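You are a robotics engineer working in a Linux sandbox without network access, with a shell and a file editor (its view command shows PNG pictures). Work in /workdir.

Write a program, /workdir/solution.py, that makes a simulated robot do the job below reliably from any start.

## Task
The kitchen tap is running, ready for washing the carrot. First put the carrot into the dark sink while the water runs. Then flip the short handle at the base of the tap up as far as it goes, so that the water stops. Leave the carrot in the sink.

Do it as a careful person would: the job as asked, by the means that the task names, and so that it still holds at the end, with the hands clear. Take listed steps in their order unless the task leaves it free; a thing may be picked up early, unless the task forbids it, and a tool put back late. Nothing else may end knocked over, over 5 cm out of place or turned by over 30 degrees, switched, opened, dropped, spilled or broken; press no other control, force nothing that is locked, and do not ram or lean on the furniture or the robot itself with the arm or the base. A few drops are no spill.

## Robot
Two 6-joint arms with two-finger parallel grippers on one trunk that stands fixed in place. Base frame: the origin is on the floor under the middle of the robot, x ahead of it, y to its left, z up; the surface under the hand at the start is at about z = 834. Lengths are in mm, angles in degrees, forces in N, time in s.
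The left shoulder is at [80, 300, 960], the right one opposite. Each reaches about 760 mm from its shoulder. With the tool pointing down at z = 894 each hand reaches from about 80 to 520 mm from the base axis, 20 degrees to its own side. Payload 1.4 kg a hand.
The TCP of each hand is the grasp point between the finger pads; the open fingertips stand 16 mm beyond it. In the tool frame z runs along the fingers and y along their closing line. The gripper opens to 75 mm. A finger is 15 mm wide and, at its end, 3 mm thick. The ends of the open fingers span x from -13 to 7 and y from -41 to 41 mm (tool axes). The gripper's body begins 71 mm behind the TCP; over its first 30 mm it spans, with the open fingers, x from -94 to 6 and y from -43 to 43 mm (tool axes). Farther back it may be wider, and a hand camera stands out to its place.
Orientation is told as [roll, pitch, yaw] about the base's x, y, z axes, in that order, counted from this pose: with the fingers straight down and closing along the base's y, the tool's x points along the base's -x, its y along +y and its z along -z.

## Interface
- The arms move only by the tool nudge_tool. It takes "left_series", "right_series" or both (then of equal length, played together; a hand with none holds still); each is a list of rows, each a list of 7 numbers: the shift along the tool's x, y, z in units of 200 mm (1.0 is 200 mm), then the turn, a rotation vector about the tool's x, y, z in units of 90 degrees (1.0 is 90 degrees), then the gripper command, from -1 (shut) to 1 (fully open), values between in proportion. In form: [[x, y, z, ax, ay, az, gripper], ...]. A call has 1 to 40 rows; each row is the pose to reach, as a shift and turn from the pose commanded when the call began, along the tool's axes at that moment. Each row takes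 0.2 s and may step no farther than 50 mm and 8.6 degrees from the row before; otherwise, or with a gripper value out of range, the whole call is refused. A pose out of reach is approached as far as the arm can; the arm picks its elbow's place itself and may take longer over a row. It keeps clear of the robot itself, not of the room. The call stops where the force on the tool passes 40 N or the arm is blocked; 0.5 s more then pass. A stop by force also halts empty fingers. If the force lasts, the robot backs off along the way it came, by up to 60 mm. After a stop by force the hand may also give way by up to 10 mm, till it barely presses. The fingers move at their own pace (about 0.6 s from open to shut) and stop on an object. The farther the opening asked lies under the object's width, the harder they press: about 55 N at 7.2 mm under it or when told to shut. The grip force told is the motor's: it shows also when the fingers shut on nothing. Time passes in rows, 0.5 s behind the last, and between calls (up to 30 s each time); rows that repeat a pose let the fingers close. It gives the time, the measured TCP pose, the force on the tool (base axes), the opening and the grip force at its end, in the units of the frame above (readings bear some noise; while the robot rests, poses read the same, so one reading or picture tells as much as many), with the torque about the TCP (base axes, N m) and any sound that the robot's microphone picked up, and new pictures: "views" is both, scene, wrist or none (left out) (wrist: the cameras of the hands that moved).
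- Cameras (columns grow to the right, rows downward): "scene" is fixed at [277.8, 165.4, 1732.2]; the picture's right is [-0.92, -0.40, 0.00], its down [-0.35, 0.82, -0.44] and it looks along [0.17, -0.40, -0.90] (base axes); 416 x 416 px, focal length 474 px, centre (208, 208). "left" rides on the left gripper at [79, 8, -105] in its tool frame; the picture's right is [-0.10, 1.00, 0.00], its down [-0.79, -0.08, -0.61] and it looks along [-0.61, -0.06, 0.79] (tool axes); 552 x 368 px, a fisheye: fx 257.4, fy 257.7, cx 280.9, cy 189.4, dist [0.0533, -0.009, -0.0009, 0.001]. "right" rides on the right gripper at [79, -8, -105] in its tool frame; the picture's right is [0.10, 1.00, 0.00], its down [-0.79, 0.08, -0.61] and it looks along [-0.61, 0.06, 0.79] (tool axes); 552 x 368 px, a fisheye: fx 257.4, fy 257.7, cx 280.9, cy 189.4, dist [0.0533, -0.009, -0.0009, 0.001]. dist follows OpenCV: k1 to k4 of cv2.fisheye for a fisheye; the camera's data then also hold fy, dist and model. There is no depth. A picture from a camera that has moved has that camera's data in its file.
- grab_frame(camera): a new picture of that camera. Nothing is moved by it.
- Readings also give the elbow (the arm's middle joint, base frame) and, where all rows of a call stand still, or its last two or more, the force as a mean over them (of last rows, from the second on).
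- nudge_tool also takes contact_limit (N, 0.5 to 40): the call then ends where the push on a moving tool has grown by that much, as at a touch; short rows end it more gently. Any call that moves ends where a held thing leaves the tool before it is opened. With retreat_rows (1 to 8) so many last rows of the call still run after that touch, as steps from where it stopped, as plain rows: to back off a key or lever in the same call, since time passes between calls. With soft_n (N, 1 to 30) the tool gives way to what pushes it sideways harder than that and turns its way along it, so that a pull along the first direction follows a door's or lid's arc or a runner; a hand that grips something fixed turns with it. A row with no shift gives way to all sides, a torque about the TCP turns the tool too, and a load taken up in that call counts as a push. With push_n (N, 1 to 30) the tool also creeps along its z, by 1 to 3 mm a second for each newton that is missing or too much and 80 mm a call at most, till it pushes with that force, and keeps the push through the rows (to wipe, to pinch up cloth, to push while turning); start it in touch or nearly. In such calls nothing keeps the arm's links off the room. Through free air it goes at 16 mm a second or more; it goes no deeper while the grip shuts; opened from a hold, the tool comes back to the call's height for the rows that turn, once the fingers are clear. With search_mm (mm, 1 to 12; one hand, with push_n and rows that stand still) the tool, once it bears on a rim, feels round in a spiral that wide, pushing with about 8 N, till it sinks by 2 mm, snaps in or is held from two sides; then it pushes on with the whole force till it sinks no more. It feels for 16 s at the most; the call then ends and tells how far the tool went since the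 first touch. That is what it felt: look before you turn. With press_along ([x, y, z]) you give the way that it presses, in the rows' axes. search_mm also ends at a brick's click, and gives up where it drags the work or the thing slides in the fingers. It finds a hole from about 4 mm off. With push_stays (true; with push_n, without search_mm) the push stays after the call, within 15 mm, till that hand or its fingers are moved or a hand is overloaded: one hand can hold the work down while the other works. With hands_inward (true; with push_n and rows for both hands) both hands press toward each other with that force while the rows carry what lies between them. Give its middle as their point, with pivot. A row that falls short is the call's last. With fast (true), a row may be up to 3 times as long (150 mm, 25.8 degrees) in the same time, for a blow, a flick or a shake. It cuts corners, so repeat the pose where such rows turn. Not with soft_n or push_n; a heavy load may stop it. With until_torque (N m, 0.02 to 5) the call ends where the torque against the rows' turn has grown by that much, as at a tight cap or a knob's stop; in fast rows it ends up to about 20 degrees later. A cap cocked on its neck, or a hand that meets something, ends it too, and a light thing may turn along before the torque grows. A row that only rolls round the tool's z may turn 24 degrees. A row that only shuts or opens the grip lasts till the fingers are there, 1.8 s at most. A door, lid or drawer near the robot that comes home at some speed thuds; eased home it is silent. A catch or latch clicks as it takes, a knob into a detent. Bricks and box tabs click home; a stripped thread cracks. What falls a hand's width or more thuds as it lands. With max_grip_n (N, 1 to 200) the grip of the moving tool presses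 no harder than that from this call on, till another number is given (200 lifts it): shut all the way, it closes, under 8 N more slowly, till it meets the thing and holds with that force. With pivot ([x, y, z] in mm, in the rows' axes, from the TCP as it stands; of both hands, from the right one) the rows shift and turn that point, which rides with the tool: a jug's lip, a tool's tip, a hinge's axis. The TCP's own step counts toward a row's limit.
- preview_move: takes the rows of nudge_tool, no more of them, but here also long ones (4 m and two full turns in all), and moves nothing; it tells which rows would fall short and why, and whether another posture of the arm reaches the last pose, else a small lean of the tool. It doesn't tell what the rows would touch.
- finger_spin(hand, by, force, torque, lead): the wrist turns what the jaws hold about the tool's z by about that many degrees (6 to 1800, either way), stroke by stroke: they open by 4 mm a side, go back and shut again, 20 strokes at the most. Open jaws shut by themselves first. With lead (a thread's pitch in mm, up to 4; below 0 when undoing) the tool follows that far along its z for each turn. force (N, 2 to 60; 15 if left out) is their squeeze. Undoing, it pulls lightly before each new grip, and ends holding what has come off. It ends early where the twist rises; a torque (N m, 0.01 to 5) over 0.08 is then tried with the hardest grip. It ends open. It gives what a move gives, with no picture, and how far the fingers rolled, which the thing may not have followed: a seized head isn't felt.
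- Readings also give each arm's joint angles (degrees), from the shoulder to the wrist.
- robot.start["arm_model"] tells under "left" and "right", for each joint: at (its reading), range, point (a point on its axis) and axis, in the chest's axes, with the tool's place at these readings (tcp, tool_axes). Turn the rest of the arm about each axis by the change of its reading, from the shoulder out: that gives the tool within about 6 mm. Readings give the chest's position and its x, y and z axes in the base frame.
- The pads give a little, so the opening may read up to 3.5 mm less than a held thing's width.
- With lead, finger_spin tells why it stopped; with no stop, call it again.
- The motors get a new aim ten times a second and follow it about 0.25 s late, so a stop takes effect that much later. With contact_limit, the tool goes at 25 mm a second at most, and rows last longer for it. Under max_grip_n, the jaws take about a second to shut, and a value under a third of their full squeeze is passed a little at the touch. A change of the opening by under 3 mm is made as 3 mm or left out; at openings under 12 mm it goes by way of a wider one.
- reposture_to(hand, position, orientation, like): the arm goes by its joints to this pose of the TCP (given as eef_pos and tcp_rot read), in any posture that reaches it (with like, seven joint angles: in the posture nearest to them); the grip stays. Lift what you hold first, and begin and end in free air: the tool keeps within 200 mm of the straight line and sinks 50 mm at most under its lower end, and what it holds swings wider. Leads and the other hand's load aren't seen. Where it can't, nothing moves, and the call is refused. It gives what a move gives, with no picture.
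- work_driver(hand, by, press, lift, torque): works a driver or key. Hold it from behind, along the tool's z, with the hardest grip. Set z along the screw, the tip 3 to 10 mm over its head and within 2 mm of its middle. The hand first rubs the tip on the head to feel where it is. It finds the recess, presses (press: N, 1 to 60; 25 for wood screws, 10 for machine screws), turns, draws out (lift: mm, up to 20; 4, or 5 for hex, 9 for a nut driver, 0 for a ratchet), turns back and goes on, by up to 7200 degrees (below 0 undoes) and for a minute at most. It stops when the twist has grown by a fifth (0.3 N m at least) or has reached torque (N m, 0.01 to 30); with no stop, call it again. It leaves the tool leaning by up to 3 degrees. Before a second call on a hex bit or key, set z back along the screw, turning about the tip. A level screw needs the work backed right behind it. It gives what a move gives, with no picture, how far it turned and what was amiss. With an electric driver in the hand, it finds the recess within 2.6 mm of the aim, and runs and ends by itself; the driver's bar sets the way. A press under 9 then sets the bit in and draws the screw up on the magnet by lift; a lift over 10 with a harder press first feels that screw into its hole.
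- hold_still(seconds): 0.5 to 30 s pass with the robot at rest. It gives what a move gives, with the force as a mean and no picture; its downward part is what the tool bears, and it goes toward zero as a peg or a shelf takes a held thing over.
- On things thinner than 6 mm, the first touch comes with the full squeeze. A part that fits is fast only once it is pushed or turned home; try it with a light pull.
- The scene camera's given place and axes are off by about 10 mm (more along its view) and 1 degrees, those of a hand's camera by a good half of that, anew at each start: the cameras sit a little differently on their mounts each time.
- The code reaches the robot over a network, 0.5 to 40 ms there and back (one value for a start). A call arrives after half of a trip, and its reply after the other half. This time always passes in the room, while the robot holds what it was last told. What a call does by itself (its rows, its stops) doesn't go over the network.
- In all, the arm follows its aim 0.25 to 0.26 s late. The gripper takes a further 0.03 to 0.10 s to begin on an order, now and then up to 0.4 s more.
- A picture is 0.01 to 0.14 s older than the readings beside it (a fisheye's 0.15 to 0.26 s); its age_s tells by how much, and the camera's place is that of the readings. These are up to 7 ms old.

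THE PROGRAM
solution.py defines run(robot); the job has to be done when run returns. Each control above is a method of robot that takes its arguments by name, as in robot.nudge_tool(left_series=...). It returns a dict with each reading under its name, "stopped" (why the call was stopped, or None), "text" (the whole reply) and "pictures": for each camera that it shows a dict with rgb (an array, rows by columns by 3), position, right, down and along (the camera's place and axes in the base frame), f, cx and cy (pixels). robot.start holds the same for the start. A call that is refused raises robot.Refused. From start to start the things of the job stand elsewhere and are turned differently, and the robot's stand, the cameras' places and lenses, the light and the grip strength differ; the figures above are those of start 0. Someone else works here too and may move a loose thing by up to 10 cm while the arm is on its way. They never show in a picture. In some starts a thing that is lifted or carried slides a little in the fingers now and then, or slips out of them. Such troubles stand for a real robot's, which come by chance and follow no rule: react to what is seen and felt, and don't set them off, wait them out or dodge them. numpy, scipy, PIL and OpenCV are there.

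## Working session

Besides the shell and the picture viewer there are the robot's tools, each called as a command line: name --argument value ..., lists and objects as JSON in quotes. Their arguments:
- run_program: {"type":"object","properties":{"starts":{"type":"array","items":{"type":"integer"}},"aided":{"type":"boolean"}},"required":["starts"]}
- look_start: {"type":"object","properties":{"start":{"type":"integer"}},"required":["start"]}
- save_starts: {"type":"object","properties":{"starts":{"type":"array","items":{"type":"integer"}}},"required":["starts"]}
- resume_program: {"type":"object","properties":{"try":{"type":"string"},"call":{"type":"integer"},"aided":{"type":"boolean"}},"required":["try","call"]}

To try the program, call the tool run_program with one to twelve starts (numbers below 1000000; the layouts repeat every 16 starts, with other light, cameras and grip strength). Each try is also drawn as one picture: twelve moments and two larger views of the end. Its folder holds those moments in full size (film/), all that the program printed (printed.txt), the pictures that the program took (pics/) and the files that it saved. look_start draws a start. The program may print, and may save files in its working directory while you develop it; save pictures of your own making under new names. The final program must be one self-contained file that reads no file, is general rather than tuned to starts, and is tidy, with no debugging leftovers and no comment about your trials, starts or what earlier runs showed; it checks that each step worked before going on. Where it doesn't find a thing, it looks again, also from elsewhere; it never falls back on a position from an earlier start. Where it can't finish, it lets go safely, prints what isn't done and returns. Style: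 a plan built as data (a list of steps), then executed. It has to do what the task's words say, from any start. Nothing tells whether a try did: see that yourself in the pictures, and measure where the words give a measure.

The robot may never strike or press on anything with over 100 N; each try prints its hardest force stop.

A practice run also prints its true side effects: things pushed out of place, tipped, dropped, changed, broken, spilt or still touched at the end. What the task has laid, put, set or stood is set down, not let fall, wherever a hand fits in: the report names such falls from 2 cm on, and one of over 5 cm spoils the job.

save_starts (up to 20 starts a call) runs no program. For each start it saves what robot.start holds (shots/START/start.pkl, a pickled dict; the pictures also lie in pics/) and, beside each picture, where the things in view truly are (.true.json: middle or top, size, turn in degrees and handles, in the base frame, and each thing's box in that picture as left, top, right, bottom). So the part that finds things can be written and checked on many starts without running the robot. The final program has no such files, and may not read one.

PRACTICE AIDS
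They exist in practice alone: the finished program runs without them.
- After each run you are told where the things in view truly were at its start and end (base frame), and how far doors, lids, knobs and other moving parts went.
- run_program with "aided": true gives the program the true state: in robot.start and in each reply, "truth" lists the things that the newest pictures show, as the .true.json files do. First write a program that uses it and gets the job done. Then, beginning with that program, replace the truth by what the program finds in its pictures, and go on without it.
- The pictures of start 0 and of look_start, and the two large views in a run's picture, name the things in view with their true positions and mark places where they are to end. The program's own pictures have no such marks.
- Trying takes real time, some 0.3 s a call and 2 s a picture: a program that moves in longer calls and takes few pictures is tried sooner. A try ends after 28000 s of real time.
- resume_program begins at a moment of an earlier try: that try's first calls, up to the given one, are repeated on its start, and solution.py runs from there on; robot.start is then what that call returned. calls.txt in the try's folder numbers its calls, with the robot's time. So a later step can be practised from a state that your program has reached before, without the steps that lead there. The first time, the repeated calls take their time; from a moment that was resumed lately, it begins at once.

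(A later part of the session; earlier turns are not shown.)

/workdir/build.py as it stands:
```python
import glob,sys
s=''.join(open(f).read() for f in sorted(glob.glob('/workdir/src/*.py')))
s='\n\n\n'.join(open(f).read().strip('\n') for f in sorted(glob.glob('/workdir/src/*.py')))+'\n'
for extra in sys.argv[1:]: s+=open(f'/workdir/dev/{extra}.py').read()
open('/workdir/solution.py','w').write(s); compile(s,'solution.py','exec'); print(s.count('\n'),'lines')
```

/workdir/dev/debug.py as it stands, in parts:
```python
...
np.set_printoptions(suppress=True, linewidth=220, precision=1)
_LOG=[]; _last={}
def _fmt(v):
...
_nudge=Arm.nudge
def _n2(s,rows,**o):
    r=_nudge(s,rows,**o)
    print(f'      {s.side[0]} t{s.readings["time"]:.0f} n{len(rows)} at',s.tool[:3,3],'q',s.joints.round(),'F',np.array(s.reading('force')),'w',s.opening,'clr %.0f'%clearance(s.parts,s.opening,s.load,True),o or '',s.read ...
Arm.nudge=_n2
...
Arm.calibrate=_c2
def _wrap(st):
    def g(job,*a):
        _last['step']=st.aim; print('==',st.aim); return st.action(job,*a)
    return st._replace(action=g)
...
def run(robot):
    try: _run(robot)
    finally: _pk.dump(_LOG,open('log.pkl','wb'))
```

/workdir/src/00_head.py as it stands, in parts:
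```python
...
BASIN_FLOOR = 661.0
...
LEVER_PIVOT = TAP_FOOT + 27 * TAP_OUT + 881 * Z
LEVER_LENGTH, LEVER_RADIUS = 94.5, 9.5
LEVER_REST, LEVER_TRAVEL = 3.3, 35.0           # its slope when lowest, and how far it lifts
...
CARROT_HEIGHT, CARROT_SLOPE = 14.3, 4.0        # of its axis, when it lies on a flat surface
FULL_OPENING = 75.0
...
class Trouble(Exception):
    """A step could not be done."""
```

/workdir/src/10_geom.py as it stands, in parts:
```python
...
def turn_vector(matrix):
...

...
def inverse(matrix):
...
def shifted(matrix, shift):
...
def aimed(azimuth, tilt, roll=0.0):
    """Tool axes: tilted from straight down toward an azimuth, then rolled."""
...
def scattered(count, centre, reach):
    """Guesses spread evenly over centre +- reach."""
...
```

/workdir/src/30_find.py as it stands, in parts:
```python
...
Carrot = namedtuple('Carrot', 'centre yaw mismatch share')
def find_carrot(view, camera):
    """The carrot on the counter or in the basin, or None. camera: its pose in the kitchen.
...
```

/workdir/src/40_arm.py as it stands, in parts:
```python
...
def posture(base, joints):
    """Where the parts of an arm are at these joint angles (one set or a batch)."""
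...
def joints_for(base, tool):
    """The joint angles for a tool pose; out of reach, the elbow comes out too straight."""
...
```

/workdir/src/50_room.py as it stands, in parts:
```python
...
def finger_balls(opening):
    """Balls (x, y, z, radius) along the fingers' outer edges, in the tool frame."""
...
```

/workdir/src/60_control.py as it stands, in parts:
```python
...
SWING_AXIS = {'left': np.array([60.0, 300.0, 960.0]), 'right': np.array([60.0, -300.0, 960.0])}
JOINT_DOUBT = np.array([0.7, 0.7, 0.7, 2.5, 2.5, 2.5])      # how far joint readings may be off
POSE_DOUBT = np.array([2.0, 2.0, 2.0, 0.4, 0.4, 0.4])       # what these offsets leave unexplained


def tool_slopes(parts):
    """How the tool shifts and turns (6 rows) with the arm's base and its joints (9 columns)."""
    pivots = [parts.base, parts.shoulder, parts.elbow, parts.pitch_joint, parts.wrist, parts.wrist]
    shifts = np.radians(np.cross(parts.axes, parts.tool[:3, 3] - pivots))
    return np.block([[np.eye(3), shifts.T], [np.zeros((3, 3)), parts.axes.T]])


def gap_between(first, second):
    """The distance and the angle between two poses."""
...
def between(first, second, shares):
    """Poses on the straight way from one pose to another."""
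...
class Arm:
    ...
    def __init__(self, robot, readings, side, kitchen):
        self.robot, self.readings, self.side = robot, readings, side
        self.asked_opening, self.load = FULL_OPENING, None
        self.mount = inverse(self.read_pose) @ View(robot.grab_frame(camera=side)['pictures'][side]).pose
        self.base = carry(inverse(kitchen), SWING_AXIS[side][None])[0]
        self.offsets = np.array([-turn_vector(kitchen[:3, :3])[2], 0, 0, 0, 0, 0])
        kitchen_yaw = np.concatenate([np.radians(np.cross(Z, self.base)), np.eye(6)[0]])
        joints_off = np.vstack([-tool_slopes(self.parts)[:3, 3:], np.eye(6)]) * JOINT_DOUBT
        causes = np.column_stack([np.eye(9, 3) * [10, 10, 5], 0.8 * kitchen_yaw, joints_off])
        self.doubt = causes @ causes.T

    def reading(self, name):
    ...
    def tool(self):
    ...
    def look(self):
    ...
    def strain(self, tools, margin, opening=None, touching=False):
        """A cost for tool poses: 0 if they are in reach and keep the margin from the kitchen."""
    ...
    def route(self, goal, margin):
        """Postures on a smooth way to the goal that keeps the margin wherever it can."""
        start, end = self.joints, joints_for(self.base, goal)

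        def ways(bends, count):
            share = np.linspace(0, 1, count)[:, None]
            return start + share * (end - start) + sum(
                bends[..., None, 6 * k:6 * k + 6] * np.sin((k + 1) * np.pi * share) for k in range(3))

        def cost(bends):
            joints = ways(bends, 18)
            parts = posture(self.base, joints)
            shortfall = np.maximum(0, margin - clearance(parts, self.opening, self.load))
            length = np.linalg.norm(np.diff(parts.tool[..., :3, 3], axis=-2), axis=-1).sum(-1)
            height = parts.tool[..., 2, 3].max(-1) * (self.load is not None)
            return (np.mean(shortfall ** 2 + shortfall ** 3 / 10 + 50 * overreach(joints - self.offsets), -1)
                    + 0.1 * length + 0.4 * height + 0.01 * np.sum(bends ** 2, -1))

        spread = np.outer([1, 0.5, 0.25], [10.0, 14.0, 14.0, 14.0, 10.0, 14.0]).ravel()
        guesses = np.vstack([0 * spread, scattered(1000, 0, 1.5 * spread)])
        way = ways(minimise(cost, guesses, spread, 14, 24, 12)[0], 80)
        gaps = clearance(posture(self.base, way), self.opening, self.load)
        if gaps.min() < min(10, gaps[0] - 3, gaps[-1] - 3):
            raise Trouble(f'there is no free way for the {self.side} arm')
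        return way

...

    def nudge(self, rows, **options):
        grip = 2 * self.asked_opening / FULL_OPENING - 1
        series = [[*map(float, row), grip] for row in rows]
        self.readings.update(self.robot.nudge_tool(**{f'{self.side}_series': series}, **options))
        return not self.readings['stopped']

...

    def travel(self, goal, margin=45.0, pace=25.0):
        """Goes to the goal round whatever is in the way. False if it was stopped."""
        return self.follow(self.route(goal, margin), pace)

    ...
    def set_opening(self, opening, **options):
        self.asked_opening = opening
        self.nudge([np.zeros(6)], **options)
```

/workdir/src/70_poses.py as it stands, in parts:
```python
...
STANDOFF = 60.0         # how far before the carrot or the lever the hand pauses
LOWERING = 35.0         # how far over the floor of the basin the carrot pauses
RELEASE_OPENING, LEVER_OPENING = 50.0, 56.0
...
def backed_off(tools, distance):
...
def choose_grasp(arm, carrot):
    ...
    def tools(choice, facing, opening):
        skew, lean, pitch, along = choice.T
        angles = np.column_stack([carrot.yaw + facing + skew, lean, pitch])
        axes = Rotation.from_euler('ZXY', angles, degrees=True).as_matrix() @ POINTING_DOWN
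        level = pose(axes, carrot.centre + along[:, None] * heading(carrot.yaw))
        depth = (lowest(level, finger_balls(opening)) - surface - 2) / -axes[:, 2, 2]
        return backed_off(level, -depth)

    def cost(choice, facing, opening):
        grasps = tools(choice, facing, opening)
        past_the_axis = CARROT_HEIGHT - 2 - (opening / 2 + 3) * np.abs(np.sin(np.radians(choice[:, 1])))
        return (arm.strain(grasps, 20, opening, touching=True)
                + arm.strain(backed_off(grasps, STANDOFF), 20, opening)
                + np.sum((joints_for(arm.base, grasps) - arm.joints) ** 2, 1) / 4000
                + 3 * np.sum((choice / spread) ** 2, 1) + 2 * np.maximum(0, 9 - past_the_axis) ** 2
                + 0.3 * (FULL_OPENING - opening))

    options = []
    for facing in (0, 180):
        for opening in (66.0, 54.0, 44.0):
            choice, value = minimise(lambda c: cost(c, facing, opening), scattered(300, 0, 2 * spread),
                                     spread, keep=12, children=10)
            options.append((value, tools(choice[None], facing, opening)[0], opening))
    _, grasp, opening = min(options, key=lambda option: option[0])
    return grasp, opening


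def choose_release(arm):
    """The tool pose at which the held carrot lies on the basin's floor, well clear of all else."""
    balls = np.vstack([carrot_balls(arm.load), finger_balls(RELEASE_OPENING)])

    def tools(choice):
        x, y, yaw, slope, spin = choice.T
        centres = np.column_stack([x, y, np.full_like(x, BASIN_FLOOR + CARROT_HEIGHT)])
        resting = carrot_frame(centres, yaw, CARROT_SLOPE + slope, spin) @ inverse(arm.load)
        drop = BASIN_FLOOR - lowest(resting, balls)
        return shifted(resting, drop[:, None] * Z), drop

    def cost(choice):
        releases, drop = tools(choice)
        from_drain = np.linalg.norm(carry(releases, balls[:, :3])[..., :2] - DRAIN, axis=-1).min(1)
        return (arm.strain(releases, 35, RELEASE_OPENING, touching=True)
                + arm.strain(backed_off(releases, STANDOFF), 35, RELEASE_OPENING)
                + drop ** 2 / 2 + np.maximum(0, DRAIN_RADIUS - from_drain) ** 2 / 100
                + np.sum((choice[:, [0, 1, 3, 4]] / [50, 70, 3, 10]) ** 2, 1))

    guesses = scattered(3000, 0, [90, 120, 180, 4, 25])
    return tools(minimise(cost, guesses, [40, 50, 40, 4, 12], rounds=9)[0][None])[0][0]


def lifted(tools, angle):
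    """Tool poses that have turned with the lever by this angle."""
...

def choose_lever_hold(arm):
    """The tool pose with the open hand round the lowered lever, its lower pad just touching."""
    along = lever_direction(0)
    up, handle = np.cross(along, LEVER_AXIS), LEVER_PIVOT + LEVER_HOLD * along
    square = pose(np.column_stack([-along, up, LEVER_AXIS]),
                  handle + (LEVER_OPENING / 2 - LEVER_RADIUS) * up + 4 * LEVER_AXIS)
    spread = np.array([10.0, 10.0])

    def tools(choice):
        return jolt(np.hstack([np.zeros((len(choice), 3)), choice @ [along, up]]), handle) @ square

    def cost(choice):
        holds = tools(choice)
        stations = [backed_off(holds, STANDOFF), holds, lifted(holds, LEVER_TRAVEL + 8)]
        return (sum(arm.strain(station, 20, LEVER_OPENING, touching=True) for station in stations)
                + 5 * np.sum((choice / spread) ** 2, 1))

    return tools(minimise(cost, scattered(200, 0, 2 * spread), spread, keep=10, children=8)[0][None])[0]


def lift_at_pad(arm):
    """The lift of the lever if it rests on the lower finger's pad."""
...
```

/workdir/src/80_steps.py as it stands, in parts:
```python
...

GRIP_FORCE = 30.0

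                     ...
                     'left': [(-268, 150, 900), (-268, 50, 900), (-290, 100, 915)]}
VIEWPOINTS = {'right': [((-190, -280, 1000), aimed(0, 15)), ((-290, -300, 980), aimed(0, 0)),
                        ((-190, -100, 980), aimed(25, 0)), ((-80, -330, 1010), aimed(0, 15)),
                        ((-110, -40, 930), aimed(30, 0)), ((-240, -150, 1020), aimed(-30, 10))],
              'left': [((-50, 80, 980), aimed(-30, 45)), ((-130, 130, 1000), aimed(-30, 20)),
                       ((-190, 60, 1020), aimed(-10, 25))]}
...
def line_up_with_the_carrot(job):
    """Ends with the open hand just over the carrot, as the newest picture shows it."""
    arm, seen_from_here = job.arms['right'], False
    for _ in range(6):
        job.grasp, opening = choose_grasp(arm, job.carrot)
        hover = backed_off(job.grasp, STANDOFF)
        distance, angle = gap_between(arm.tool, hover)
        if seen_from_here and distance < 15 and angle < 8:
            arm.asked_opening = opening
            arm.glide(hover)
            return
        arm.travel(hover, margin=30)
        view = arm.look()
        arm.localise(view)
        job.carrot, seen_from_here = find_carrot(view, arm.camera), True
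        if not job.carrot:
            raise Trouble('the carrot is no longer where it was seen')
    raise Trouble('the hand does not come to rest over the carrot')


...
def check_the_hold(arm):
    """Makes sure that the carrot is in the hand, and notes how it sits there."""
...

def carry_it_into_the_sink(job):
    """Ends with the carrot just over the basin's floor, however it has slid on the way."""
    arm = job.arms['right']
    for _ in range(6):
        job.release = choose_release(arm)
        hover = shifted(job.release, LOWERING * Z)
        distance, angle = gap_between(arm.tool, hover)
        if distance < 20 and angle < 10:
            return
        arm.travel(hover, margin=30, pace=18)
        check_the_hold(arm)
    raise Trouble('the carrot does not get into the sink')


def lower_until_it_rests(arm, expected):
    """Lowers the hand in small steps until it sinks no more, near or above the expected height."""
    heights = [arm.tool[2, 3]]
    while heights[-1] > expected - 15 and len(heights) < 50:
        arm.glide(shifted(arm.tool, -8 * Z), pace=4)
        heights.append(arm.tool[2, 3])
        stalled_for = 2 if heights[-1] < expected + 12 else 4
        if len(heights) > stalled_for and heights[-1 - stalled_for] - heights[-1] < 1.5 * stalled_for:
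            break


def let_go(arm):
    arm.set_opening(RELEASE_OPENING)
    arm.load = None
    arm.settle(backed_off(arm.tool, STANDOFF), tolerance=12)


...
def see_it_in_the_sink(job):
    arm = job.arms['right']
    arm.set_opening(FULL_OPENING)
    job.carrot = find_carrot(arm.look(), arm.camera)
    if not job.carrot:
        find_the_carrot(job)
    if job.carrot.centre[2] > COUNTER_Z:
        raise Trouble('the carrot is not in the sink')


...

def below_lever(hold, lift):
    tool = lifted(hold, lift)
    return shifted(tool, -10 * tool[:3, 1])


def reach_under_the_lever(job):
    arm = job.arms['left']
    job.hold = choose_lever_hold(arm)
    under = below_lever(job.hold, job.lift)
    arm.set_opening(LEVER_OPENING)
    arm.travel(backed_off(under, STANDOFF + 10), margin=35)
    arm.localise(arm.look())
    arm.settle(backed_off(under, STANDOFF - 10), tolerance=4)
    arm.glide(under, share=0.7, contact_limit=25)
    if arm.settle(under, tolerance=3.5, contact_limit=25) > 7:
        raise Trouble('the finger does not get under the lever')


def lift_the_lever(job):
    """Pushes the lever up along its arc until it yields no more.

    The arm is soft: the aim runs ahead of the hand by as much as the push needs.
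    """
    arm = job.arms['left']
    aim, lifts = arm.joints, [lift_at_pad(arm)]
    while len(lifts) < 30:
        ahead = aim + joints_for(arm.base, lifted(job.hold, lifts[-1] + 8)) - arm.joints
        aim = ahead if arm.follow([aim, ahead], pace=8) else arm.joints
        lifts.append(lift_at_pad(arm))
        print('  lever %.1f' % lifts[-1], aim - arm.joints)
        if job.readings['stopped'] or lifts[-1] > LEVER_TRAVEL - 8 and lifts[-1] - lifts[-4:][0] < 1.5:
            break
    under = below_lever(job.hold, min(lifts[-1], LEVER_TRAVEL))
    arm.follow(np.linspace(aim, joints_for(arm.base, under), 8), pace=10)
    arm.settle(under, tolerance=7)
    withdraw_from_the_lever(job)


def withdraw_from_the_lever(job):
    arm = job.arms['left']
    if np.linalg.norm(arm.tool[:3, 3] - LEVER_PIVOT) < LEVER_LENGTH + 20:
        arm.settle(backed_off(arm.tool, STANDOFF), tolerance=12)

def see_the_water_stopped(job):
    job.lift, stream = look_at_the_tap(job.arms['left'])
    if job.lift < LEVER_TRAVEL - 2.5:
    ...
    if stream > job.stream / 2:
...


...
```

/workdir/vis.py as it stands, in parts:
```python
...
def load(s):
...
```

```bash
cd /workdir && python - <<'EOF'
s=open('src/60_control.py').read()
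s=s.replace("""

def tool_slopes""","""PLAY = np.array([0.0, 0.0, 0.0, 0.0, 0.0, 0.0])             # how far friction lets a joint trail its aim


def tool_slopes""",1).replace("unexplained\nPLAY","unexplained\nPLAY")
s=s.replace("        self.asked_opening, self.load = FULL_OPENING, None\n","        self.aim, self.asked_opening, self.load = self.read_pose, FULL_OPENING, None\n")
a=s.index("    def nudge(self"); b=s.index("    def travel(self")
s=s[:a]+'''    def nudge(self, aims, **options):
        """One call that leads the arm's aim through these poses. False if it was stopped."""
        moves, grip = inverse(self.aim) @ aims, 2 * self.asked_opening / FULL_OPENING - 1
        rows = np.column_stack([moves[:, :3, 3] / 200, turn_vector(moves[:, :3, :3]) / 90, [grip] * len(aims)])
        self.readings.update(self.robot.nudge_tool(**{f'{self.side}_series': rows.tolist()}, **options))
        self.aim = self.read_pose if self.readings['stopped'] else aims[-1]
        return not self.readings['stopped']

    def follow(self, joints, pace, pressing=False, **options):
        """Leads the arm through these postures, pace mm a row. False if it was stopped.

        The joints are soft, so their aim runs ahead: by the play that friction leaves or,
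        with pressing, by all that it is ahead already.
        """
        base = SWING_AXIS[self.side]
        aim = joints_for(base, self.aim)
        if pressing:
            joints = aim + joints - joints[0]
        else:
            ahead = PLAY * np.tanh(np.gradient(joints, axis=0) * len(joints))
            joints = np.vstack([aim, joints - self.offsets + ahead])
        way = posture(base, joints).tool
        steps = inverse(way[:-1]) @ way[1:]
        effort = np.maximum(np.linalg.norm(steps[:, :3, 3], axis=1) / pace,
                            np.linalg.norm(turn_vector(steps[:, :3, :3]), axis=1) / min(6.0, pace / 3))
        progress = np.concatenate([[0], np.cumsum(effort + 1e-9)])
        marks = np.linspace(0, progress[-1], int(progress[-1]) + 2)[1:]
        way = posture(base, np.column_stack([np.interp(marks, progress, q) for q in joints.T])).tool
        return all(self.nudge(way[first:first + 40], **options) for first in range(0, len(way), 40))

    def glide(self, goal, share=1.0, pace=15.0, **options):
        """Moves straight toward the goal, by this share of the way."""
        way = between(self.tool, goal, np.linspace(0, share, 12))
        return self.follow(joints_for(self.base, way), pace, **options)

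    def settle(self, goal, tolerance=2.5, **options):
        """Takes up what friction has left of the way to the goal; gives the distance left."""
        for _ in range(4):
            distance, angle = gap_between(self.tool, goal)
            if distance < tolerance and angle < tolerance:
                break
            self.glide(goal, pressing=True, **options)
        return gap_between(self.tool, goal)[0]

'''+s[b:]
s=s.replace("self.nudge([np.zeros(6)], **options)","self.nudge(self.aim[None], **options)")
open('src/60_control.py','w').write(s)

s=open('src/70_poses.py').read()
s=s.replace("""def choose_lever_hold(arm):""",'''def below_lever(holds, lift):
    tools = lifted(holds, lift)
    return shifted(tools, -10 * tools[..., :3, 1])


def choose_lever_hold(arm):''')
s=s.replace("""        stations = [backed_off(holds, STANDOFF), holds, lifted(holds, LEVER_TRAVEL + 8)]
        return (sum(arm.strain(station, 20, LEVER_OPENING, touching=True) for station in stations)
""","""        under = below_lever(holds, 0.0)
        stations = [(backed_off(under, STANDOFF), 32), (under, 25), (lifted(holds, LEVER_TRAVEL + 5), 15)]
        return (sum(arm.strain(tool, margin, LEVER_OPENING, touching=True) for tool, margin in stations)
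""")
open('src/70_poses.py','w').write(s)

s=open('src/80_steps.py').read()
a=s.index("def below_lever"); b=s.index("def reach_under_the_lever"); s=s[:a]+s[b:]
a=s.index("def lift_the_lever"); b=s.index("def see_the_water_stopped")
s=s[:a]+'''def lift_the_lever(job):
    """Pushes the lever up along its arc until it yields no more."""
    arm = job.arms['left']
    lifts = [lift_at_pad(arm)]
    for _ in range(30):
        free = arm.glide(lifted(job.hold, lifts[-1] + 8), pace=8, pressing=True)
        lifts.append(lift_at_pad(arm))
        stalled = len(lifts) > 3 and lifts[-1] - lifts[-4] < 1.5
        if not free or stalled and lifts[-1] > LEVER_TRAVEL - 6:
            break
    withdraw_from_the_lever(job)


def withdraw_from_the_lever(job):
    """Eases the push, opens wide so that no finger brushes the lever, and backs off."""
    arm = job.arms['left']
    if np.linalg.norm(arm.tool[:3, 3] - LEVER_PIVOT) < LEVER_LENGTH + 20:
        arm.glide(arm.tool, pace=10)
        arm.set_opening(FULL_OPENING)
        arm.glide(backed_off(arm.tool, STANDOFF), pace=10)


'''+s[b:]
s=s.replace("""    heights = [arm.tool[2, 3]]
    while heights[-1] > expected - 15 and len(heights) < 50:
        arm.glide(shifted(arm.tool, -8 * Z), pace=4)
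""","""    start = arm.tool
    heights = [start[2, 3]]
    while heights[-1] > expected - 15 and len(heights) < 50:
        arm.glide(shifted(start, (heights[-1] - 7 - heights[0]) * Z), pace=4, pressing=True)
""")
s=s.replace("""    arm.set_opening(RELEASE_OPENING)
    arm.load = None
    arm.settle(backed_off(arm.tool, STANDOFF), tolerance=12)
""","""    arm.glide(arm.tool, pace=8)
    arm.set_opening(RELEASE_OPENING)
    arm.load = None
    arm.glide(backed_off(arm.tool, STANDOFF), pace=10)
""")
s=s.replace("""            arm.asked_opening = opening
            arm.glide(hover)
            return
        arm.travel(hover, margin=30)
""","""            arm.glide(hover)
            return
        arm.travel(hover, margin=30)
""").replace("""        hover = backed_off(job.grasp, STANDOFF)
        distance, angle = gap_between(arm.tool, hover)
        if seen""","""        hover = backed_off(job.grasp, STANDOFF)
        if opening != arm.asked_opening:
            arm.set_opening(opening)
        distance, angle = gap_between(arm.tool, hover)
        if seen""")
s=s.replace("""    arm.set_opening(FULL_OPENING)
    job.carrot = find_carrot(arm.look()""","""    job.carrot = find_carrot(arm.look()""")
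s=s.replace("GRIP_FORCE = 30.0","GRIP_FORCE = 45.0")
open('src/80_steps.py','w').write(s)

s=open('dev/debug.py').read()
s=s.replace("_LOG=[]; _last={}","""_LOG=[]; _last={}; _MOVES=[]
_out=open('trace.txt','w'); _print=print
def print(*a):
    _print(*a,file=_out,flush=True)
    if str(a[0])[0] not in ' =': _print(*a)""")
s=s.replace("""    r=_nudge(s,rows,**o)
""","""    q0=s.joints; r=_nudge(s,rows,**o); B=SWING_AXIS[s.side]; lead=joints_for(B,s.aim)-joints_for(B,s.read_pose)
    _MOVES.append(dict(side=s.side,step=_last.get('step'),q0=q0,q1=s.joints,lead=lead,way=joints_for(B,rows)))
""").replace("""'F',np.array(s.reading('force')),""","""'lead',lead,'F',np.array(s.reading('force')).round(),""")
s=s.replace("finally: _pk.dump(_LOG,open('log.pkl','wb'))","finally: _pk.dump(_LOG,open('log.pkl','wb')); _pk.dump(_MOVES,open('moves.pkl','wb'))")
s=s.replace("def _wrap(st):","np.set_printoptions(formatter={'float_kind':lambda v:'%.1f'%v})\ndef _wrap(st):")
open('dev/debug.py','w').write(s)
EOF
sed -n 1,10p src/60_control.py; python build.py debug
```

```text
# ---------------------------------------------------------------- moving and looking

SWING_AXIS = {'left': np.array([60.0, 300.0, 960.0]), 'right': np.array([60.0, -300.0, 960.0])}
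JOINT_DOUBT = np.array([0.7, 0.7, 0.7, 2.5, 2.5, 2.5])      # how far joint readings may be off
POSE_DOUBT = np.array([2.0, 2.0, 2.0, 0.4, 0.4, 0.4])       # what these offsets leave unexplained
PLAY = np.array([0.0, 0.0, 0.0, 0.0, 0.0, 0.0])             # how far friction lets a joint trail its aim


def tool_slopes(parts):
    """How the tool shifts and turns (6 rows) with the arm's base and its joints (9 columns)."""
1338 lines
```

run_program --starts '[2,4,5,8]'

```text
start 2: the program ran to its end; ended at 230 s after 123 calls; force stops 0; side effects: none; picture: runs/009_start2/film.png
truly, at the start (base frame, mm): carrot middle [402.0, -237.0, 850.0], turned -36.0 degrees; sink top [574.0, 118.0, 661.0], turned -90.0 degrees; kitchen tap lever middle [722.0, 68.0, 883.0], turned to 35.0 degrees (shut 0.0, open 35.0); laundry soap bottle middle [515.0, 458.0, 916.0], turned -80.0 degrees; sink plug middle [650.0, -50.0, 676.0], turned -90.0 degrees; middle fridge door middle [359.0, -604.0, 834.0], turned to 0.0 degrees (shut 0.0, open 92.0); pothos plant middle [640.0, 588.0, 1116.0], turned -90.0 degrees; kitchen tap spout middle [698.0, 43.0, 1072.0], turned to 0.0 degrees (shut 0.0, open -45.0); left sink cabinet door middle [329.0, 331.0, 448.0], turned to 0.0 degrees (shut 0.0, open 90.0)
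truly, at the end (base frame, mm): carrot middle [536.0, 1.0, 677.0], turned 100.0 degrees; sink top [574.0, 118.0, 661.0], turned -90.0 degrees; kitchen tap lever middle [728.0, 73.0, 903.0], turned to 0.0 degrees (shut 0.0, open 35.0); laundry soap bottle middle [515.0, 458.0, 916.0], turned -80.0 degrees; air freshener pot middle [535.0, 570.0, 990.0], turned -90.0 degrees; middle fridge door middle [359.0, -604.0, 834.0], turned to 0.0 degrees (shut 0.0, open 92.0)
truly, parts that move: kitchen tap lever turns from 0 (shut) to 35 (open) degrees: 35 at the start, -0 to 35 on the way, 0 at the end; middle fridge door turns from 0 (shut) to 92 (open) degrees: 0 at the start, 0 to 0 on the way, 0 at the end; kitchen tap spout turns from 0 (shut) to -45 (open) degrees: 0 at the start, 0 to 0 on the way, 0 at the end; left sink cabinet door turns from 0 (shut) to 90 (open) degrees: 0 at the start, 0 to 0 on the way, 0 at the end
Could not carry it into the sink: the carrot does not get into the sink.
The carrot lies in the sink and the tap is shut.

start 4: the program ran to its end; ended at 131 s after 69 calls; force stops 0; side effects: none; picture: runs/009_start4/film.png
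truly, at the start (base frame, mm): carrot middle [489.0, -208.0, 850.0], turned 73.0 degrees; sink top [574.0, 118.0, 661.0], turned -90.0 degrees; kitchen tap lever middle [722.0, 68.0, 883.0], turned to 35.0 degrees (shut 0.0, open 35.0); laundry soap bottle middle [515.0, 458.0, 916.0], turned -80.0 degrees; air freshener pot middle [535.0, 570.0, 990.0], turned -90.0 degrees; sink plug middle [650.0, -50.0, 676.0], turned -90.0 degrees; middle fridge door middle [359.0, -604.0, 834.0], turned to 0.0 degrees (shut 0.0, open 92.0); pothos plant middle [640.0, 588.0, 1116.0], turned -90.0 degrees; kitchen tap spout middle [698.0, 43.0, 1072.0], turned to 0.0 degrees (shut 0.0, open -45.0); left sink cabinet door middle [329.0, 331.0, 448.0], turned to 0.0 degrees (shut 0.0, open 90.0)
truly, at the end (base frame, mm): carrot middle [523.0, 68.0, 677.0], turned -77.0 degrees; sink top [574.0, 118.0, 661.0], turned -90.0 degrees; kitchen tap lever middle [728.0, 73.0, 903.0], turned to 0.0 degrees (shut 0.0, open 35.0); laundry soap bottle middle [515.0, 458.0, 916.0], turned -80.0 degrees; air freshener pot middle [535.0, 570.0, 990.0], turned -90.0 degrees; middle fridge door middle [359.0, -604.0, 834.0], turned to 0.0 degrees (shut 0.0, open 92.0)
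truly, parts that move: kitchen tap lever turns from 0 (shut) to 35 (open) degrees: 35 at the start, -0 to 35 on the way, 0 at the end; middle fridge door turns from 0 (shut) to 92 (open) degrees: 0 at the start, 0 to 0 on the way, 0 at the end; kitchen tap spout turns from 0 (shut) to -45 (open) degrees: 0 at the start, 0 to 0 on the way, 0 at the end; left sink cabinet door turns from 0 (shut) to 90 (open) degrees: 0 at the start, 0 to 0 on the way, 0 at the end
The carrot lies in the sink and the tap is shut.

start 5: the program ran to its end; ended at 148 s after 76 calls; force stops 0; side effects: none; picture: runs/009_start5/film.png
truly, at the start (base frame, mm): carrot middle [373.0, -234.0, 850.0], turned -33.0 degrees; sink top [524.0, 68.0, 661.0], turned -90.0 degrees; kitchen tap lever middle [672.0, 18.0, 883.0], turned to 35.0 degrees (shut 0.0, open 35.0); laundry soap bottle middle [465.0, 408.0, 916.0], turned -80.0 degrees; air freshener pot middle [485.0, 520.0, 990.0], turned -90.0 degrees; pothos plant middle [590.0, 538.0, 1116.0], turned -90.0 degrees; middle fridge door middle [309.0, -654.0, 834.0], turned to 0.0 degrees (shut 0.0, open 92.0); sink plug middle [600.0, -100.0, 676.0], turned -90.0 degrees; kitchen tap spout middle [648.0, -7.0, 1072.0], turned to 0.0 degrees (shut 0.0, open -45.0)
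truly, at the end (base frame, mm): carrot middle [502.0, -39.0, 677.0], turned 77.0 degrees; sink top [524.0, 68.0, 661.0], turned -90.0 degrees; kitchen tap lever middle [678.0, 23.0, 903.0], turned to 0.0 degrees (shut 0.0, open 35.0); laundry soap bottle middle [465.0, 408.0, 916.0], turned -80.0 degrees; air freshener pot middle [485.0, 520.0, 990.0], turned -90.0 degrees; middle fridge door middle [309.0, -654.0, 834.0], turned to 0.0 degrees (shut 0.0, open 92.0)
truly, parts that move: kitchen tap lever turns from 0 (shut) to 35 (open) degrees: 35 at the start, -0 to 35 on the way, 0 at the end; middle fridge door turns from 0 (shut) to 92 (open) degrees: 0 at the start, 0 to 0 on the way, 0 at the end; kitchen tap spout turns from 0 (shut) to -45 (open) degrees: 0 at the start, 0 to 0 on the way, 0 at the end; chiller drawer slides from 0 (shut) to 271 (open) mm: 0 at the start, 0 to 0 on the way, 0 at the end
The carrot lies in the sink and the tap is shut.

start 8: the program ran to its end; ended at 132 s after 70 calls; force stops 0; side effects: none; picture: runs/009_start8/film.png
truly, at the start (base frame, mm): carrot middle [535.0, -273.0, 850.0], turned 27.0 degrees; sink top [524.0, 68.0, 661.0], turned -90.0 degrees; kitchen tap lever middle [672.0, 18.0, 883.0], turned to 35.0 degrees (shut 0.0, open 35.0); laundry soap bottle middle [465.0, 408.0, 916.0], turned -80.0 degrees; air freshener pot middle [485.0, 520.0, 990.0], turned -90.0 degrees; pothos plant middle [590.0, 538.0, 1116.0], turned -90.0 degrees; middle fridge door middle [309.0, -654.0, 834.0], turned to 0.0 degrees (shut 0.0, open 92.0); sink plug middle [600.0, -100.0, 676.0], turned -90.0 degrees; kitchen tap spout middle [648.0, -7.0, 1072.0], turned to 0.0 degrees (shut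 0.0, open -45.0)
truly, at the end (base frame, mm): carrot middle [463.0, -6.0, 677.0], turned -82.0 degrees; sink top [524.0, 68.0, 661.0], turned -90.0 degrees; kitchen tap lever middle [678.0, 23.0, 903.0], turned to 0.0 degrees (shut 0.0, open 35.0); laundry soap bottle middle [465.0, 408.0, 916.0], turned -80.0 degrees; air freshener pot middle [485.0, 520.0, 990.0], turned -90.0 degrees; middle fridge door middle [309.0, -654.0, 834.0], turned to 0.0 degrees (shut 0.0, open 92.0)
truly, parts that move: kitchen tap lever turns from 0 (shut) to 35 (open) degrees: 35 at the start, -0 to 35 on the way, 0 at the end; middle fridge door turns from 0 (shut) to 92 (open) degrees: 0 at the start, 0 to 0 on the way, 0 at the end; kitchen tap spout turns from 0 (shut) to -45 (open) degrees: 0 at the start, 0 to 0 on the way, 0 at the end
The carrot lies in the sink and the tap is shut.
```

```bash
cd /workdir; sed -n '/== take the carrot/,/== draw the right/p' runs/009_start2/trace.txt | cut -c1-170 | head -64; python - <<'EOF'
import pickle,glob,numpy as np
np.set_printoptions(suppress=True,precision=2,linewidth=200)
for f in sorted(glob.glob('/workdir/runs/009*/moves.pkl')):
    M=pickle.load(open(f,'rb'))
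    for side in('left','right'):
        out=[]
        for j in range(6):
            p=[];n=[]
            for m in M:
                if m['side']!=side or m['step'] in('lift the lever','set it down') or len(m['way'])<4: continue
                d=m['way'][-1,j]-m['way'][-3,j]
                if abs(m['q1'][j]-m['q0'][j])>4 and abs(d)>1: (p if d>0 else n).append(m['lead'][j])
            out.append('%5.1f/%5.1f'%(np.median(p) if p else np.nan,np.median(n) if n else np.nan))
        print(f.split('/')[-2],side[0],' '.join(out))
EOF
```

```text
== take the carrot
      r t38 n4 at [-151.0 -357.2 878.6] q [23.0 21.0 109.0 48.0 19.0 -109.0] lead [-0.2 0.4 0.7 -0.6 0.1 -0.4] F [-1.0 1.0 2.0] w 66.0 clr 27 {'contact_limit': 25} 
      r t40 n2 at [-150.7 -364.8 856.9] q [22.0 23.0 112.0 43.0 19.0 -111.0] lead [-0.3 0.9 0.2 -0.3 0.2 -0.4] F [-1.0 1.0 2.0] w 66.0 clr 20 {'contact_limit': 25} 
      r t41 n1 at [-150.6 -365.1 856.1] q [22.0 23.0 112.0 43.0 20.0 -111.0] lead [-0.3 0.8 0.1 -0.1 0.1 -0.2] F [-0.0 1.0 2.0] w 25.9 clr 20 {'max_grip_n': 45.0} 
      r t42 n6 at [-160.6 -354.3 891.7] q [24.0 20.0 108.0 53.0 20.0 -109.0] lead [0.2 -0.6 -0.7 0.2 0.1 0.5] F [0.0 -1.0 -3.0] w 25.9 clr 32  
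    find_held_carrot -> [p[6.0 1.3 6.8] x[9.7 -0.8 2.3] z[2.4 1.3 -9.6]]
== carry it into the sink
    choose_release -> [p[-37.3 -32.5 683.9] x[-2.4 9.4 2.5] z[1.8 2.9 -9.4]]
      r t55 n39 at [-36.9 -30.8 721.7] q [32.0 83.0 34.0 45.0 -8.0 110.0] lead [-0.3 -0.4 1.7 -1.4 -0.7 0.2] F [3.0 2.0 -1.0] w 25.7 clr 28  
    find_held_carrot -> [p[6.3 2.0 8.4] x[9.9 -0.8 1.1] z[1.2 1.3 -9.8]]
    choose_release -> [p[-44.1 -66.0 683.9] x[-1.9 9.7 1.3] z[1.6 1.6 -9.8]]
      r t60 n3 at [-51.3 -66.0 703.3] q [32.0 81.0 39.0 49.0 -3.0 111.0] lead [-0.4 -2.1 1.1 -0.5 0.0 0.1] F [5.0 4.0 -4.0] w 25.7 clr 22  
    find_held_carrot -> [p[5.6 1.7 9.4] x[9.8 -0.7 1.8] z[1.9 1.3 -9.7]]
    choose_release -> [p[-38.6 -34.3 683.5] x[-2.4 9.4 2.3] z[1.7 2.7 -9.5]]
      r t67 n10 at [-39.2 -35.6 718.9] q [32.0 83.0 35.0 46.0 -8.0 110.0] lead [0.1 0.5 -0.8 0.3 0.0 0.4] F [-11.0 -6.0 2.0] w 25.7 clr 28  
    find_held_carrot -> [p[5.8 2.1 10.4] x[9.9 -0.7 0.9] z[1.0 1.3 -9.9]]
    choose_release -> [p[-43.3 -68.9 686.0] x[-1.9 9.8 1.1] z[1.6 1.4 -9.8]]
      r t72 n3 at [-51.2 -69.7 709.3] q [32.0 80.0 40.0 50.0 -2.0 111.0] lead [-0.4 -0.9 -0.4 -0.2 -0.2 0.1] F [-7.0 -4.0 0.0] w 25.7 clr 21  
    find_held_carrot -> [p[5.3 1.5 10.2] x[9.9 -0.6 1.5] z[1.6 1.3 -9.8]]
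    choose_release -> [p[-42.5 -45.3 683.8] x[-2.2 9.5 2.0] z[1.6 2.4 -9.6]]
      r t77 n5 at [-40.5 -45.6 726.7] q [32.0 79.0 39.0 46.0 -6.0 111.0] lead [-0.0 1.5 -1.3 0.4 -0.6 0.0] F [5.0 1.0 -0.0] w 25.7 clr 30  
    find_held_carrot -> [p[5.9 1.7 11.7] x[10.0 -0.8 0.1] z[0.2 1.3 -9.9]]
    choose_release -> [p[-43.6 -76.0 686.3] x[-1.9 9.8 0.6] z[1.5 0.9 -9.8]]
      r t82 n3 at [-47.9 -75.5 716.2] q [32.0 80.0 37.0 53.0 0.0 111.0] lead [-0.3 -0.2 -0.7 0.3 -0.0 0.1] F [-5.0 -2.0 0.0] w 25.7 clr 24  
    find_held_carrot -> [p[4.6 1.3 12.4] x[10.0 -0.5 0.4] z[0.5 1.3 -9.9]]
Could not carry it into the sink: the carrot does not get into the sink.
      r t84 n2 at [-46.2 -74.8 717.0] q [31.0 80.0 36.0 54.0 0.0 111.0] lead [-0.2 0.3 0.1 -0.8 0.0 0.1] F [-7.0 -3.0 2.0] w 25.7 clr 26  
      r t85 n2 at [-45.9 -74.1 712.3] q [32.0 81.0 36.0 53.0 0.0 111.0] lead [-0.3 0.2 0.8 -0.9 -0.1 0.1] F [6.0 4.0 -0.0] w 25.7 clr 25  
      r t86 n2 at [-49.7 -76.4 701.8] q [32.0 81.0 38.0 51.0 0.0 111.0] lead [-0.3 0.4 -0.4 -0.2 -0.1 0.1] F [-13.0 -7.0 3.0] w 25.7 clr 23  
      r t87 n2 at [-44.5 -74.0 701.5] q [31.0 82.0 36.0 52.0 0.0 111.0] lead [-0.3 0.8 0.2 -0.5 -0.1 -0.0] F [-6.0 -3.0 3.0] w 25.7 clr 27  
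      r t88 n2 at [-43.6 -73.5 698.1] q [31.0 82.0 36.0 51.0 -0.0 111.0] lead [-0.1 1.0 0.3 0.2 0.2 -0.0] F [1.0 2.0 2.0] w 25.6 clr 27  
      r t89 n3 at [-46.4 -74.6 691.3] q [31.0 83.0 37.0 50.0 0.0 111.0] lead [-0.1 1.6 -1.0 1.7 0.3 -0.0] F [-1.0 -0.0 2.0] w 25.6 clr 25  
      r t90 n2 at [-45.6 -75.0 689.0] q [31.0 85.0 34.0 52.0 -0.0 111.0] lead [0.0 1.3 0.7 0.4 0.5 -0.0] F [6.0 4.0 1.0] w 25.6 clr 27  
      r t91 n2 at [-46.7 -74.1 688.6] q [31.0 84.0 35.0 51.0 -0.0 111.0] lead [0.0 1.8 1.0 -0.3 0.7 -0.1] F [7.0 4.0 4.0] w 25.6 clr 25  
      r t92 n4 at [-46.7 -73.3 689.2] q [32.0 84.0 35.0 51.0 -0.0 111.0] lead [-0.0 0.2 -0.4 0.3 0.1 -0.1] F [-2.0 -2.0 0.0] w 25.6 clr 25  
      r t93 n1 at [-48.1 -74.3 686.1] q [32.0 83.0 37.0 50.0 -0.0 111.0] lead [-0.0 0.7 -2.0 1.5 0.1 -0.0] F [3.0 2.0 -1.0] w 49.6 clr 24  
      r t95 n7 at [-57.3 -80.3 736.8] q [31.0 73.0 47.0 50.0 -0.0 111.0] lead [0.0 -1.1 0.4 0.4 0.0 0.0] F [5.0 3.0 -2.0] w 49.6 clr 21  
      r t96 n1 at [-57.4 -80.2 736.7] q [31.0 73.0 47.0 50.0 -0.0 111.0] lead [0.0 -1.1 0.4 0.4 0.0 0.0] F [6.0 3.0 -2.0] w 49.6 clr 21  
== find the carrot
      r t104 n24 at [-187.4 -280.6 997.8] q [21.0 16.0 82.0 68.0 5.0 21.0] lead [0.5 -0.6 0.2 0.2 0.5 -0.0] F [4.0 0.0 -1.0] w 49.6 clr 94  
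    localise #10 True 172 190 chi 0.9 [0.3 -0.4 0.1] off [-0.1 -0.1 -0.2 -2.3 1.1 -2.2]
    find_carrot -> None
      r t111 n5 at [-285.2 -302.0 977.5] q [22.0 6.0 99.0 74.0 0.0 22.0] lead [0.4 -0.9 1.0 -0.2 -0.4 0.4] F [3.0 -0.0 2.0] w 49.6 clr 92  
    localise #11 True 108 142 chi 1.4 [0.6 -0.4 0.2] off [0.1 -0.0 -0.2 -2.4 1.2 -2.0]
    find_carrot -> None
      r t118 n9 at [-199.2 -111.3 968.7] q [41.0 42.0 49.0 79.0 -0.0 19.0] lead [0.3 1.1 -1.1 0.4 0.3 -0.2] F [-6.0 -6.0 -3.0] w 49.6 clr 139  
    localise #12 True 143 157 chi 1.5 [-0.3 -0.3 -0.1] off [0.1 -0.0 -0.3 -2.2 1.3 -1.8]
    find_carrot -> None
      r t126 n10 at [-82.1 -329.8 1001.7] q [11.0 37.0 51.0 76.0 3.0 11.0] lead [-0.1 -1.1 1.1 -0.7 -0.0 -0.4] F [11.0 2.0 4.0] w 49.6 clr 46  
    localise #13 True 134 161 chi 1.5 [0.0 0.7 -0.1] off [0.3 -0.1 -0.3 -2.1 1.3 -1.7]
    find_carrot -> Carrot([-43.5 -76.2 675.3] yaw 102 m0.10 s0.81)
== line up with the carrot
    choose_grasp -> [p[-44.4 -78.3 683.2] x[-2.6 9.6 0.8] z[1.5 1.2 -9.8]] 44.00
      r t130 n1 at [-82.0 -329.2 1001.5] q [11.0 37.0 51.0 76.0 3.0 11.0] lead [-0.1 -1.2 1.2 -0.8 -0.1 -0.2] F [1.0 1.0 1.0] w 43.6 clr 46  
      r t137 n17 at [-52.5 -83.4 750.4] q [31.0 71.0 47.0 50.0 -1.0 105.0] lead [-0.2 1.1 -0.3 -0.1 -0.3 0.2] F [-14.0 -7.0 2.0] w 43.6 clr 24  
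    localise #14 False 8 8 chi 1.0 [0.0 0.0 0.0] off [0.3 -0.1 -0.3 -2.1 1.3 -1.7]
    find_carrot -> Carrot([-42.8 -69.7 675.3] yaw 100 m0.06 s1.00)
    choose_grasp -> [p[-43.6 -73.3 683.4] x[-2.4 9.6 1.1] z[1.5 1.5 -9.8]] 44.00
      r t141 n2 at [-51.7 -80.0 746.9] q [31.0 71.0 49.0 48.0 -3.0 107.0] lead [-0.3 0.5 0.1 -0.1 -0.5 0.2] F [8.0 5.0 -1.0] w 43.6 clr 23  
== take the carrot
      r t144 n4 at [-47.4 -75.4 707.6] q [31.0 79.0 42.0 47.0 -3.0 107.0] lead [-0.1 1.0 -0.7 -0.4 -0.2 0.1] F [-6.0 -4.0 2.0] w 43.6 clr 19 {'contact_limit': 25} 
      r t145 n2 at [-42.8 -72.2 686.3] q [31.0 84.0 36.0 48.0 -3.0 107.0] lead [-0.2 1.3 -0.9 -0.3 -0.3 0.3] F [-6.0 -4.0 2.0] w 43.6 clr 20 {'contact_limit': 25} 
      r t146 n1 at [-41.5 -71.7 685.7] q [31.0 85.0 35.0 48.0 -3.0 108.0] lead [-0.3 0.8 0.6 -1.0 -0.4 0.4] F [-11.0 -6.0 5.0] w 43.6 clr 19 {'contact_limit': 25} 
      r t146 n1 at [-41.4 -72.3 685.8] q [30.0 84.0 36.0 48.0 -4.0 107.0] lead [-0.1 0.7 1.2 -1.0 0.3 0.6] F [-3.0 -1.0 3.0] w 43.6 clr 17 {'contact_limit': 25} 
009_start2 l   0.2/ -0.3   0.6/ -0.4   0.7/ -0.5   0.3/ -0.5   0.7/ -0.4   0.3/ -0.3
009_start2 r   0.3/ -0.2   1.0/ -0.9   0.4/ -0.7   0.2/ -0.6   0.2/ -0.5   0.2/ -0.4
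009_start4 l  -0.8/  nan   0.8/ -0.2  -0.2/ -1.0   0.8/ -0.2   0.4/ -0.5   0.6/ -0.8
009_start4 r   0.3/ -0.2   0.7/ -0.0   0.1/ -0.5   0.2/ -0.3   0.2/ -0.3   0.3/ -0.2
009_start5 l   0.1/ -0.6   0.6/ -0.1   0.2/ -0.6   0.4/ -0.4   0.7/ -0.1   0.4/ -0.4
009_start5 r   0.1/ -0.3   0.9/ -0.3  -0.1/ -1.3   0.6/ -0.4   0.3/  nan   0.2/ -0.3
009_start8 l   0.9/ -0.4   0.5/ -0.2   0.2/ -0.5   0.3/ -0.3   0.2/ -0.0   0.4/ -0.4
009_start8 r   0.3/ -0.5   0.8/ -0.3   0.3/ -0.6   0.3/ -0.1   0.1/ -0.2   0.7/ -0.7
```

```bash
cd /workdir && python - <<'EOF'
s=open('src/60_control.py').read()
s=s.replace("PLAY = np.array([0.0, 0.0, 0.0, 0.0, 0.0, 0.0])             #","PLAY = np.array([0.25, 0.6, 0.5, 0.3, 0.3, 0.3])            #")
s=s.replace("scattered(1000, 0, 1.5 * spread)","scattered(600, 0, 1.5 * spread)").replace("spread, 14, 24, 12)","spread, 12, 18, 10)")
open('src/60_control.py','w').write(s)

s=open('src/70_poses.py').read()
s=s.replace("finger_balls(opening)) - surface - 2)","finger_balls(opening)) - surface)")
s=s.replace("past_the_axis = CARROT_HEIGHT - 2 - ","past_the_axis = CARROT_HEIGHT - ")
s=s.replace("2 * np.maximum(0, 9 - past_the_axis) ** 2","np.maximum(0, 13 - past_the_axis) ** 2")
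s=s.replace("for opening in (66.0, 54.0, 44.0):","for opening in (58.0, 50.0, 43.0):").replace("0.3 * (FULL_OPENING - opening))","0.4 * (FULL_OPENING - opening))")
s=s.replace('''def choose_release(arm):
    """The tool pose at which the held carrot lies on the basin's floor, well clear of all else."""
''','''def choose_release(arm):
    """The tool pose at which the held carrot lies on the basin's floor, well clear of all else.

    A hand that is down in the basin already had rather stay where it is.
    """
    staying = float(arm.tool[2, 3] < BASIN_FLOOR + 100)
''')
s=s.replace("""                + np.sum((choice[:, [0, 1, 3, 4]] / [50, 70, 3, 10]) ** 2, 1))

    guesses = scattered(3000, 0, [90, 120, 180, 4, 25])
""","""                + np.sum((choice[:, [0, 1, 3, 4]] / [50, 70, 3, 10]) ** 2, 1)
                + staying * np.sum((releases[:, :2] - arm.tool[:2]) ** 2 * [60, 60, 60, 0.03], (1, 2)))

    held = arm.tool @ arm.load
    guesses = np.vstack([scattered(3000, 0, [90, 120, 180, 4, 25]), scattered(
        300, [*held[:2, 3], np.degrees(np.arctan2(held[1, 0], held[0, 0])), 0, 0], [10, 10, 5, 4, 25])])
""")
open('src/70_poses.py','w').write(s)

s=open('src/80_steps.py').read()
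a=s.index("def carry_it_into_the_sink"); b=s.index("def lower_until")
s=s[:a]+'''def carry_it_into_the_sink(job):
    """Ends with the carrot just over the basin's floor, however it has slid on the way."""
    arm = job.arms['right']
    for _ in range(5):
        job.release = choose_release(arm)
        hover = shifted(job.release, LOWERING * Z)
        distance, angle = gap_between(arm.tool, hover)
        if distance < 30 and angle < 15:
            return
        arm.travel(hover, margin=30, pace=20)
        check_the_hold(arm)
    raise Trouble('the carrot does not get into the sink')


'''+s[b:]
a=s.index("VIEWPOINTS = {"); b=s.index("              'left': [((-50")
s=s[:a]+"""VIEWPOINTS = {'right': [((-190, -280, 1000), aimed(0, 15)), ((-70, -190, 960), aimed(80, 10)),
                        ((-70, -20, 900), aimed(-70, 0)), ((-290, -300, 980), aimed(0, 0)),
                        ((-80, -330, 1010), aimed(0, 15)), ((-240, -120, 1020), aimed(20, 10))],
"""+s[b:]
open('src/80_steps.py','w').write(s)
EOF
python build.py debug
cat > summ.py <<'EOF'
import sys,glob,re,os
for d in sorted(glob.glob(f'/workdir/runs/{sys.argv[1]}_start*'),key=lambda d:int(d.split('start')[1])):
    T=open(d+'/trace.txt').read(); step=None; clr={}
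    held=re.findall(r'find_held_carrot -> (None|\[p\[[^\]]*\] x\[[^\]]*\])',T)
    for l in T.split('\n'):
        if l.startswith('=='): step=l[3:]
        m=re.search(r'clr (-?\d+)',l)
        if m and step not in('raise the hands',): clr[step]=min(clr.get(step,999),int(m[1]))
    print(d.split('/')[-1],'cal',re.findall(r'calibrate (?:True|False) (\S+)',T),'locF',T.count(') False'),'lift',re.findall(r'lever_lift -> (\S+)',T),'str',re.findall(r'stream_brightness -> (\S+)',T),'open',re.findall(r'choose_grasp.* (\d+)\.00',T))
    print('    held',' '.join(held).replace('[p',''),'| tight',{k:v for k,v in clr.items() if v<15})
    cs=re.findall(r'find_carrot -> (None|Carrot\(\[[^\]]*\] yaw -?\d+)',T); print('    ',' '.join(cs).replace('Carrot(',''))
    for l in T.split('\n'):
        if 'stopped' in l and not l.startswith('==') or l.startswith(('Could','Giv')): print('    !',re.sub(r' q \[.*?\] lead \[.*?\]','',l.strip())[:230])
EOF
```

```text
1345 lines
```

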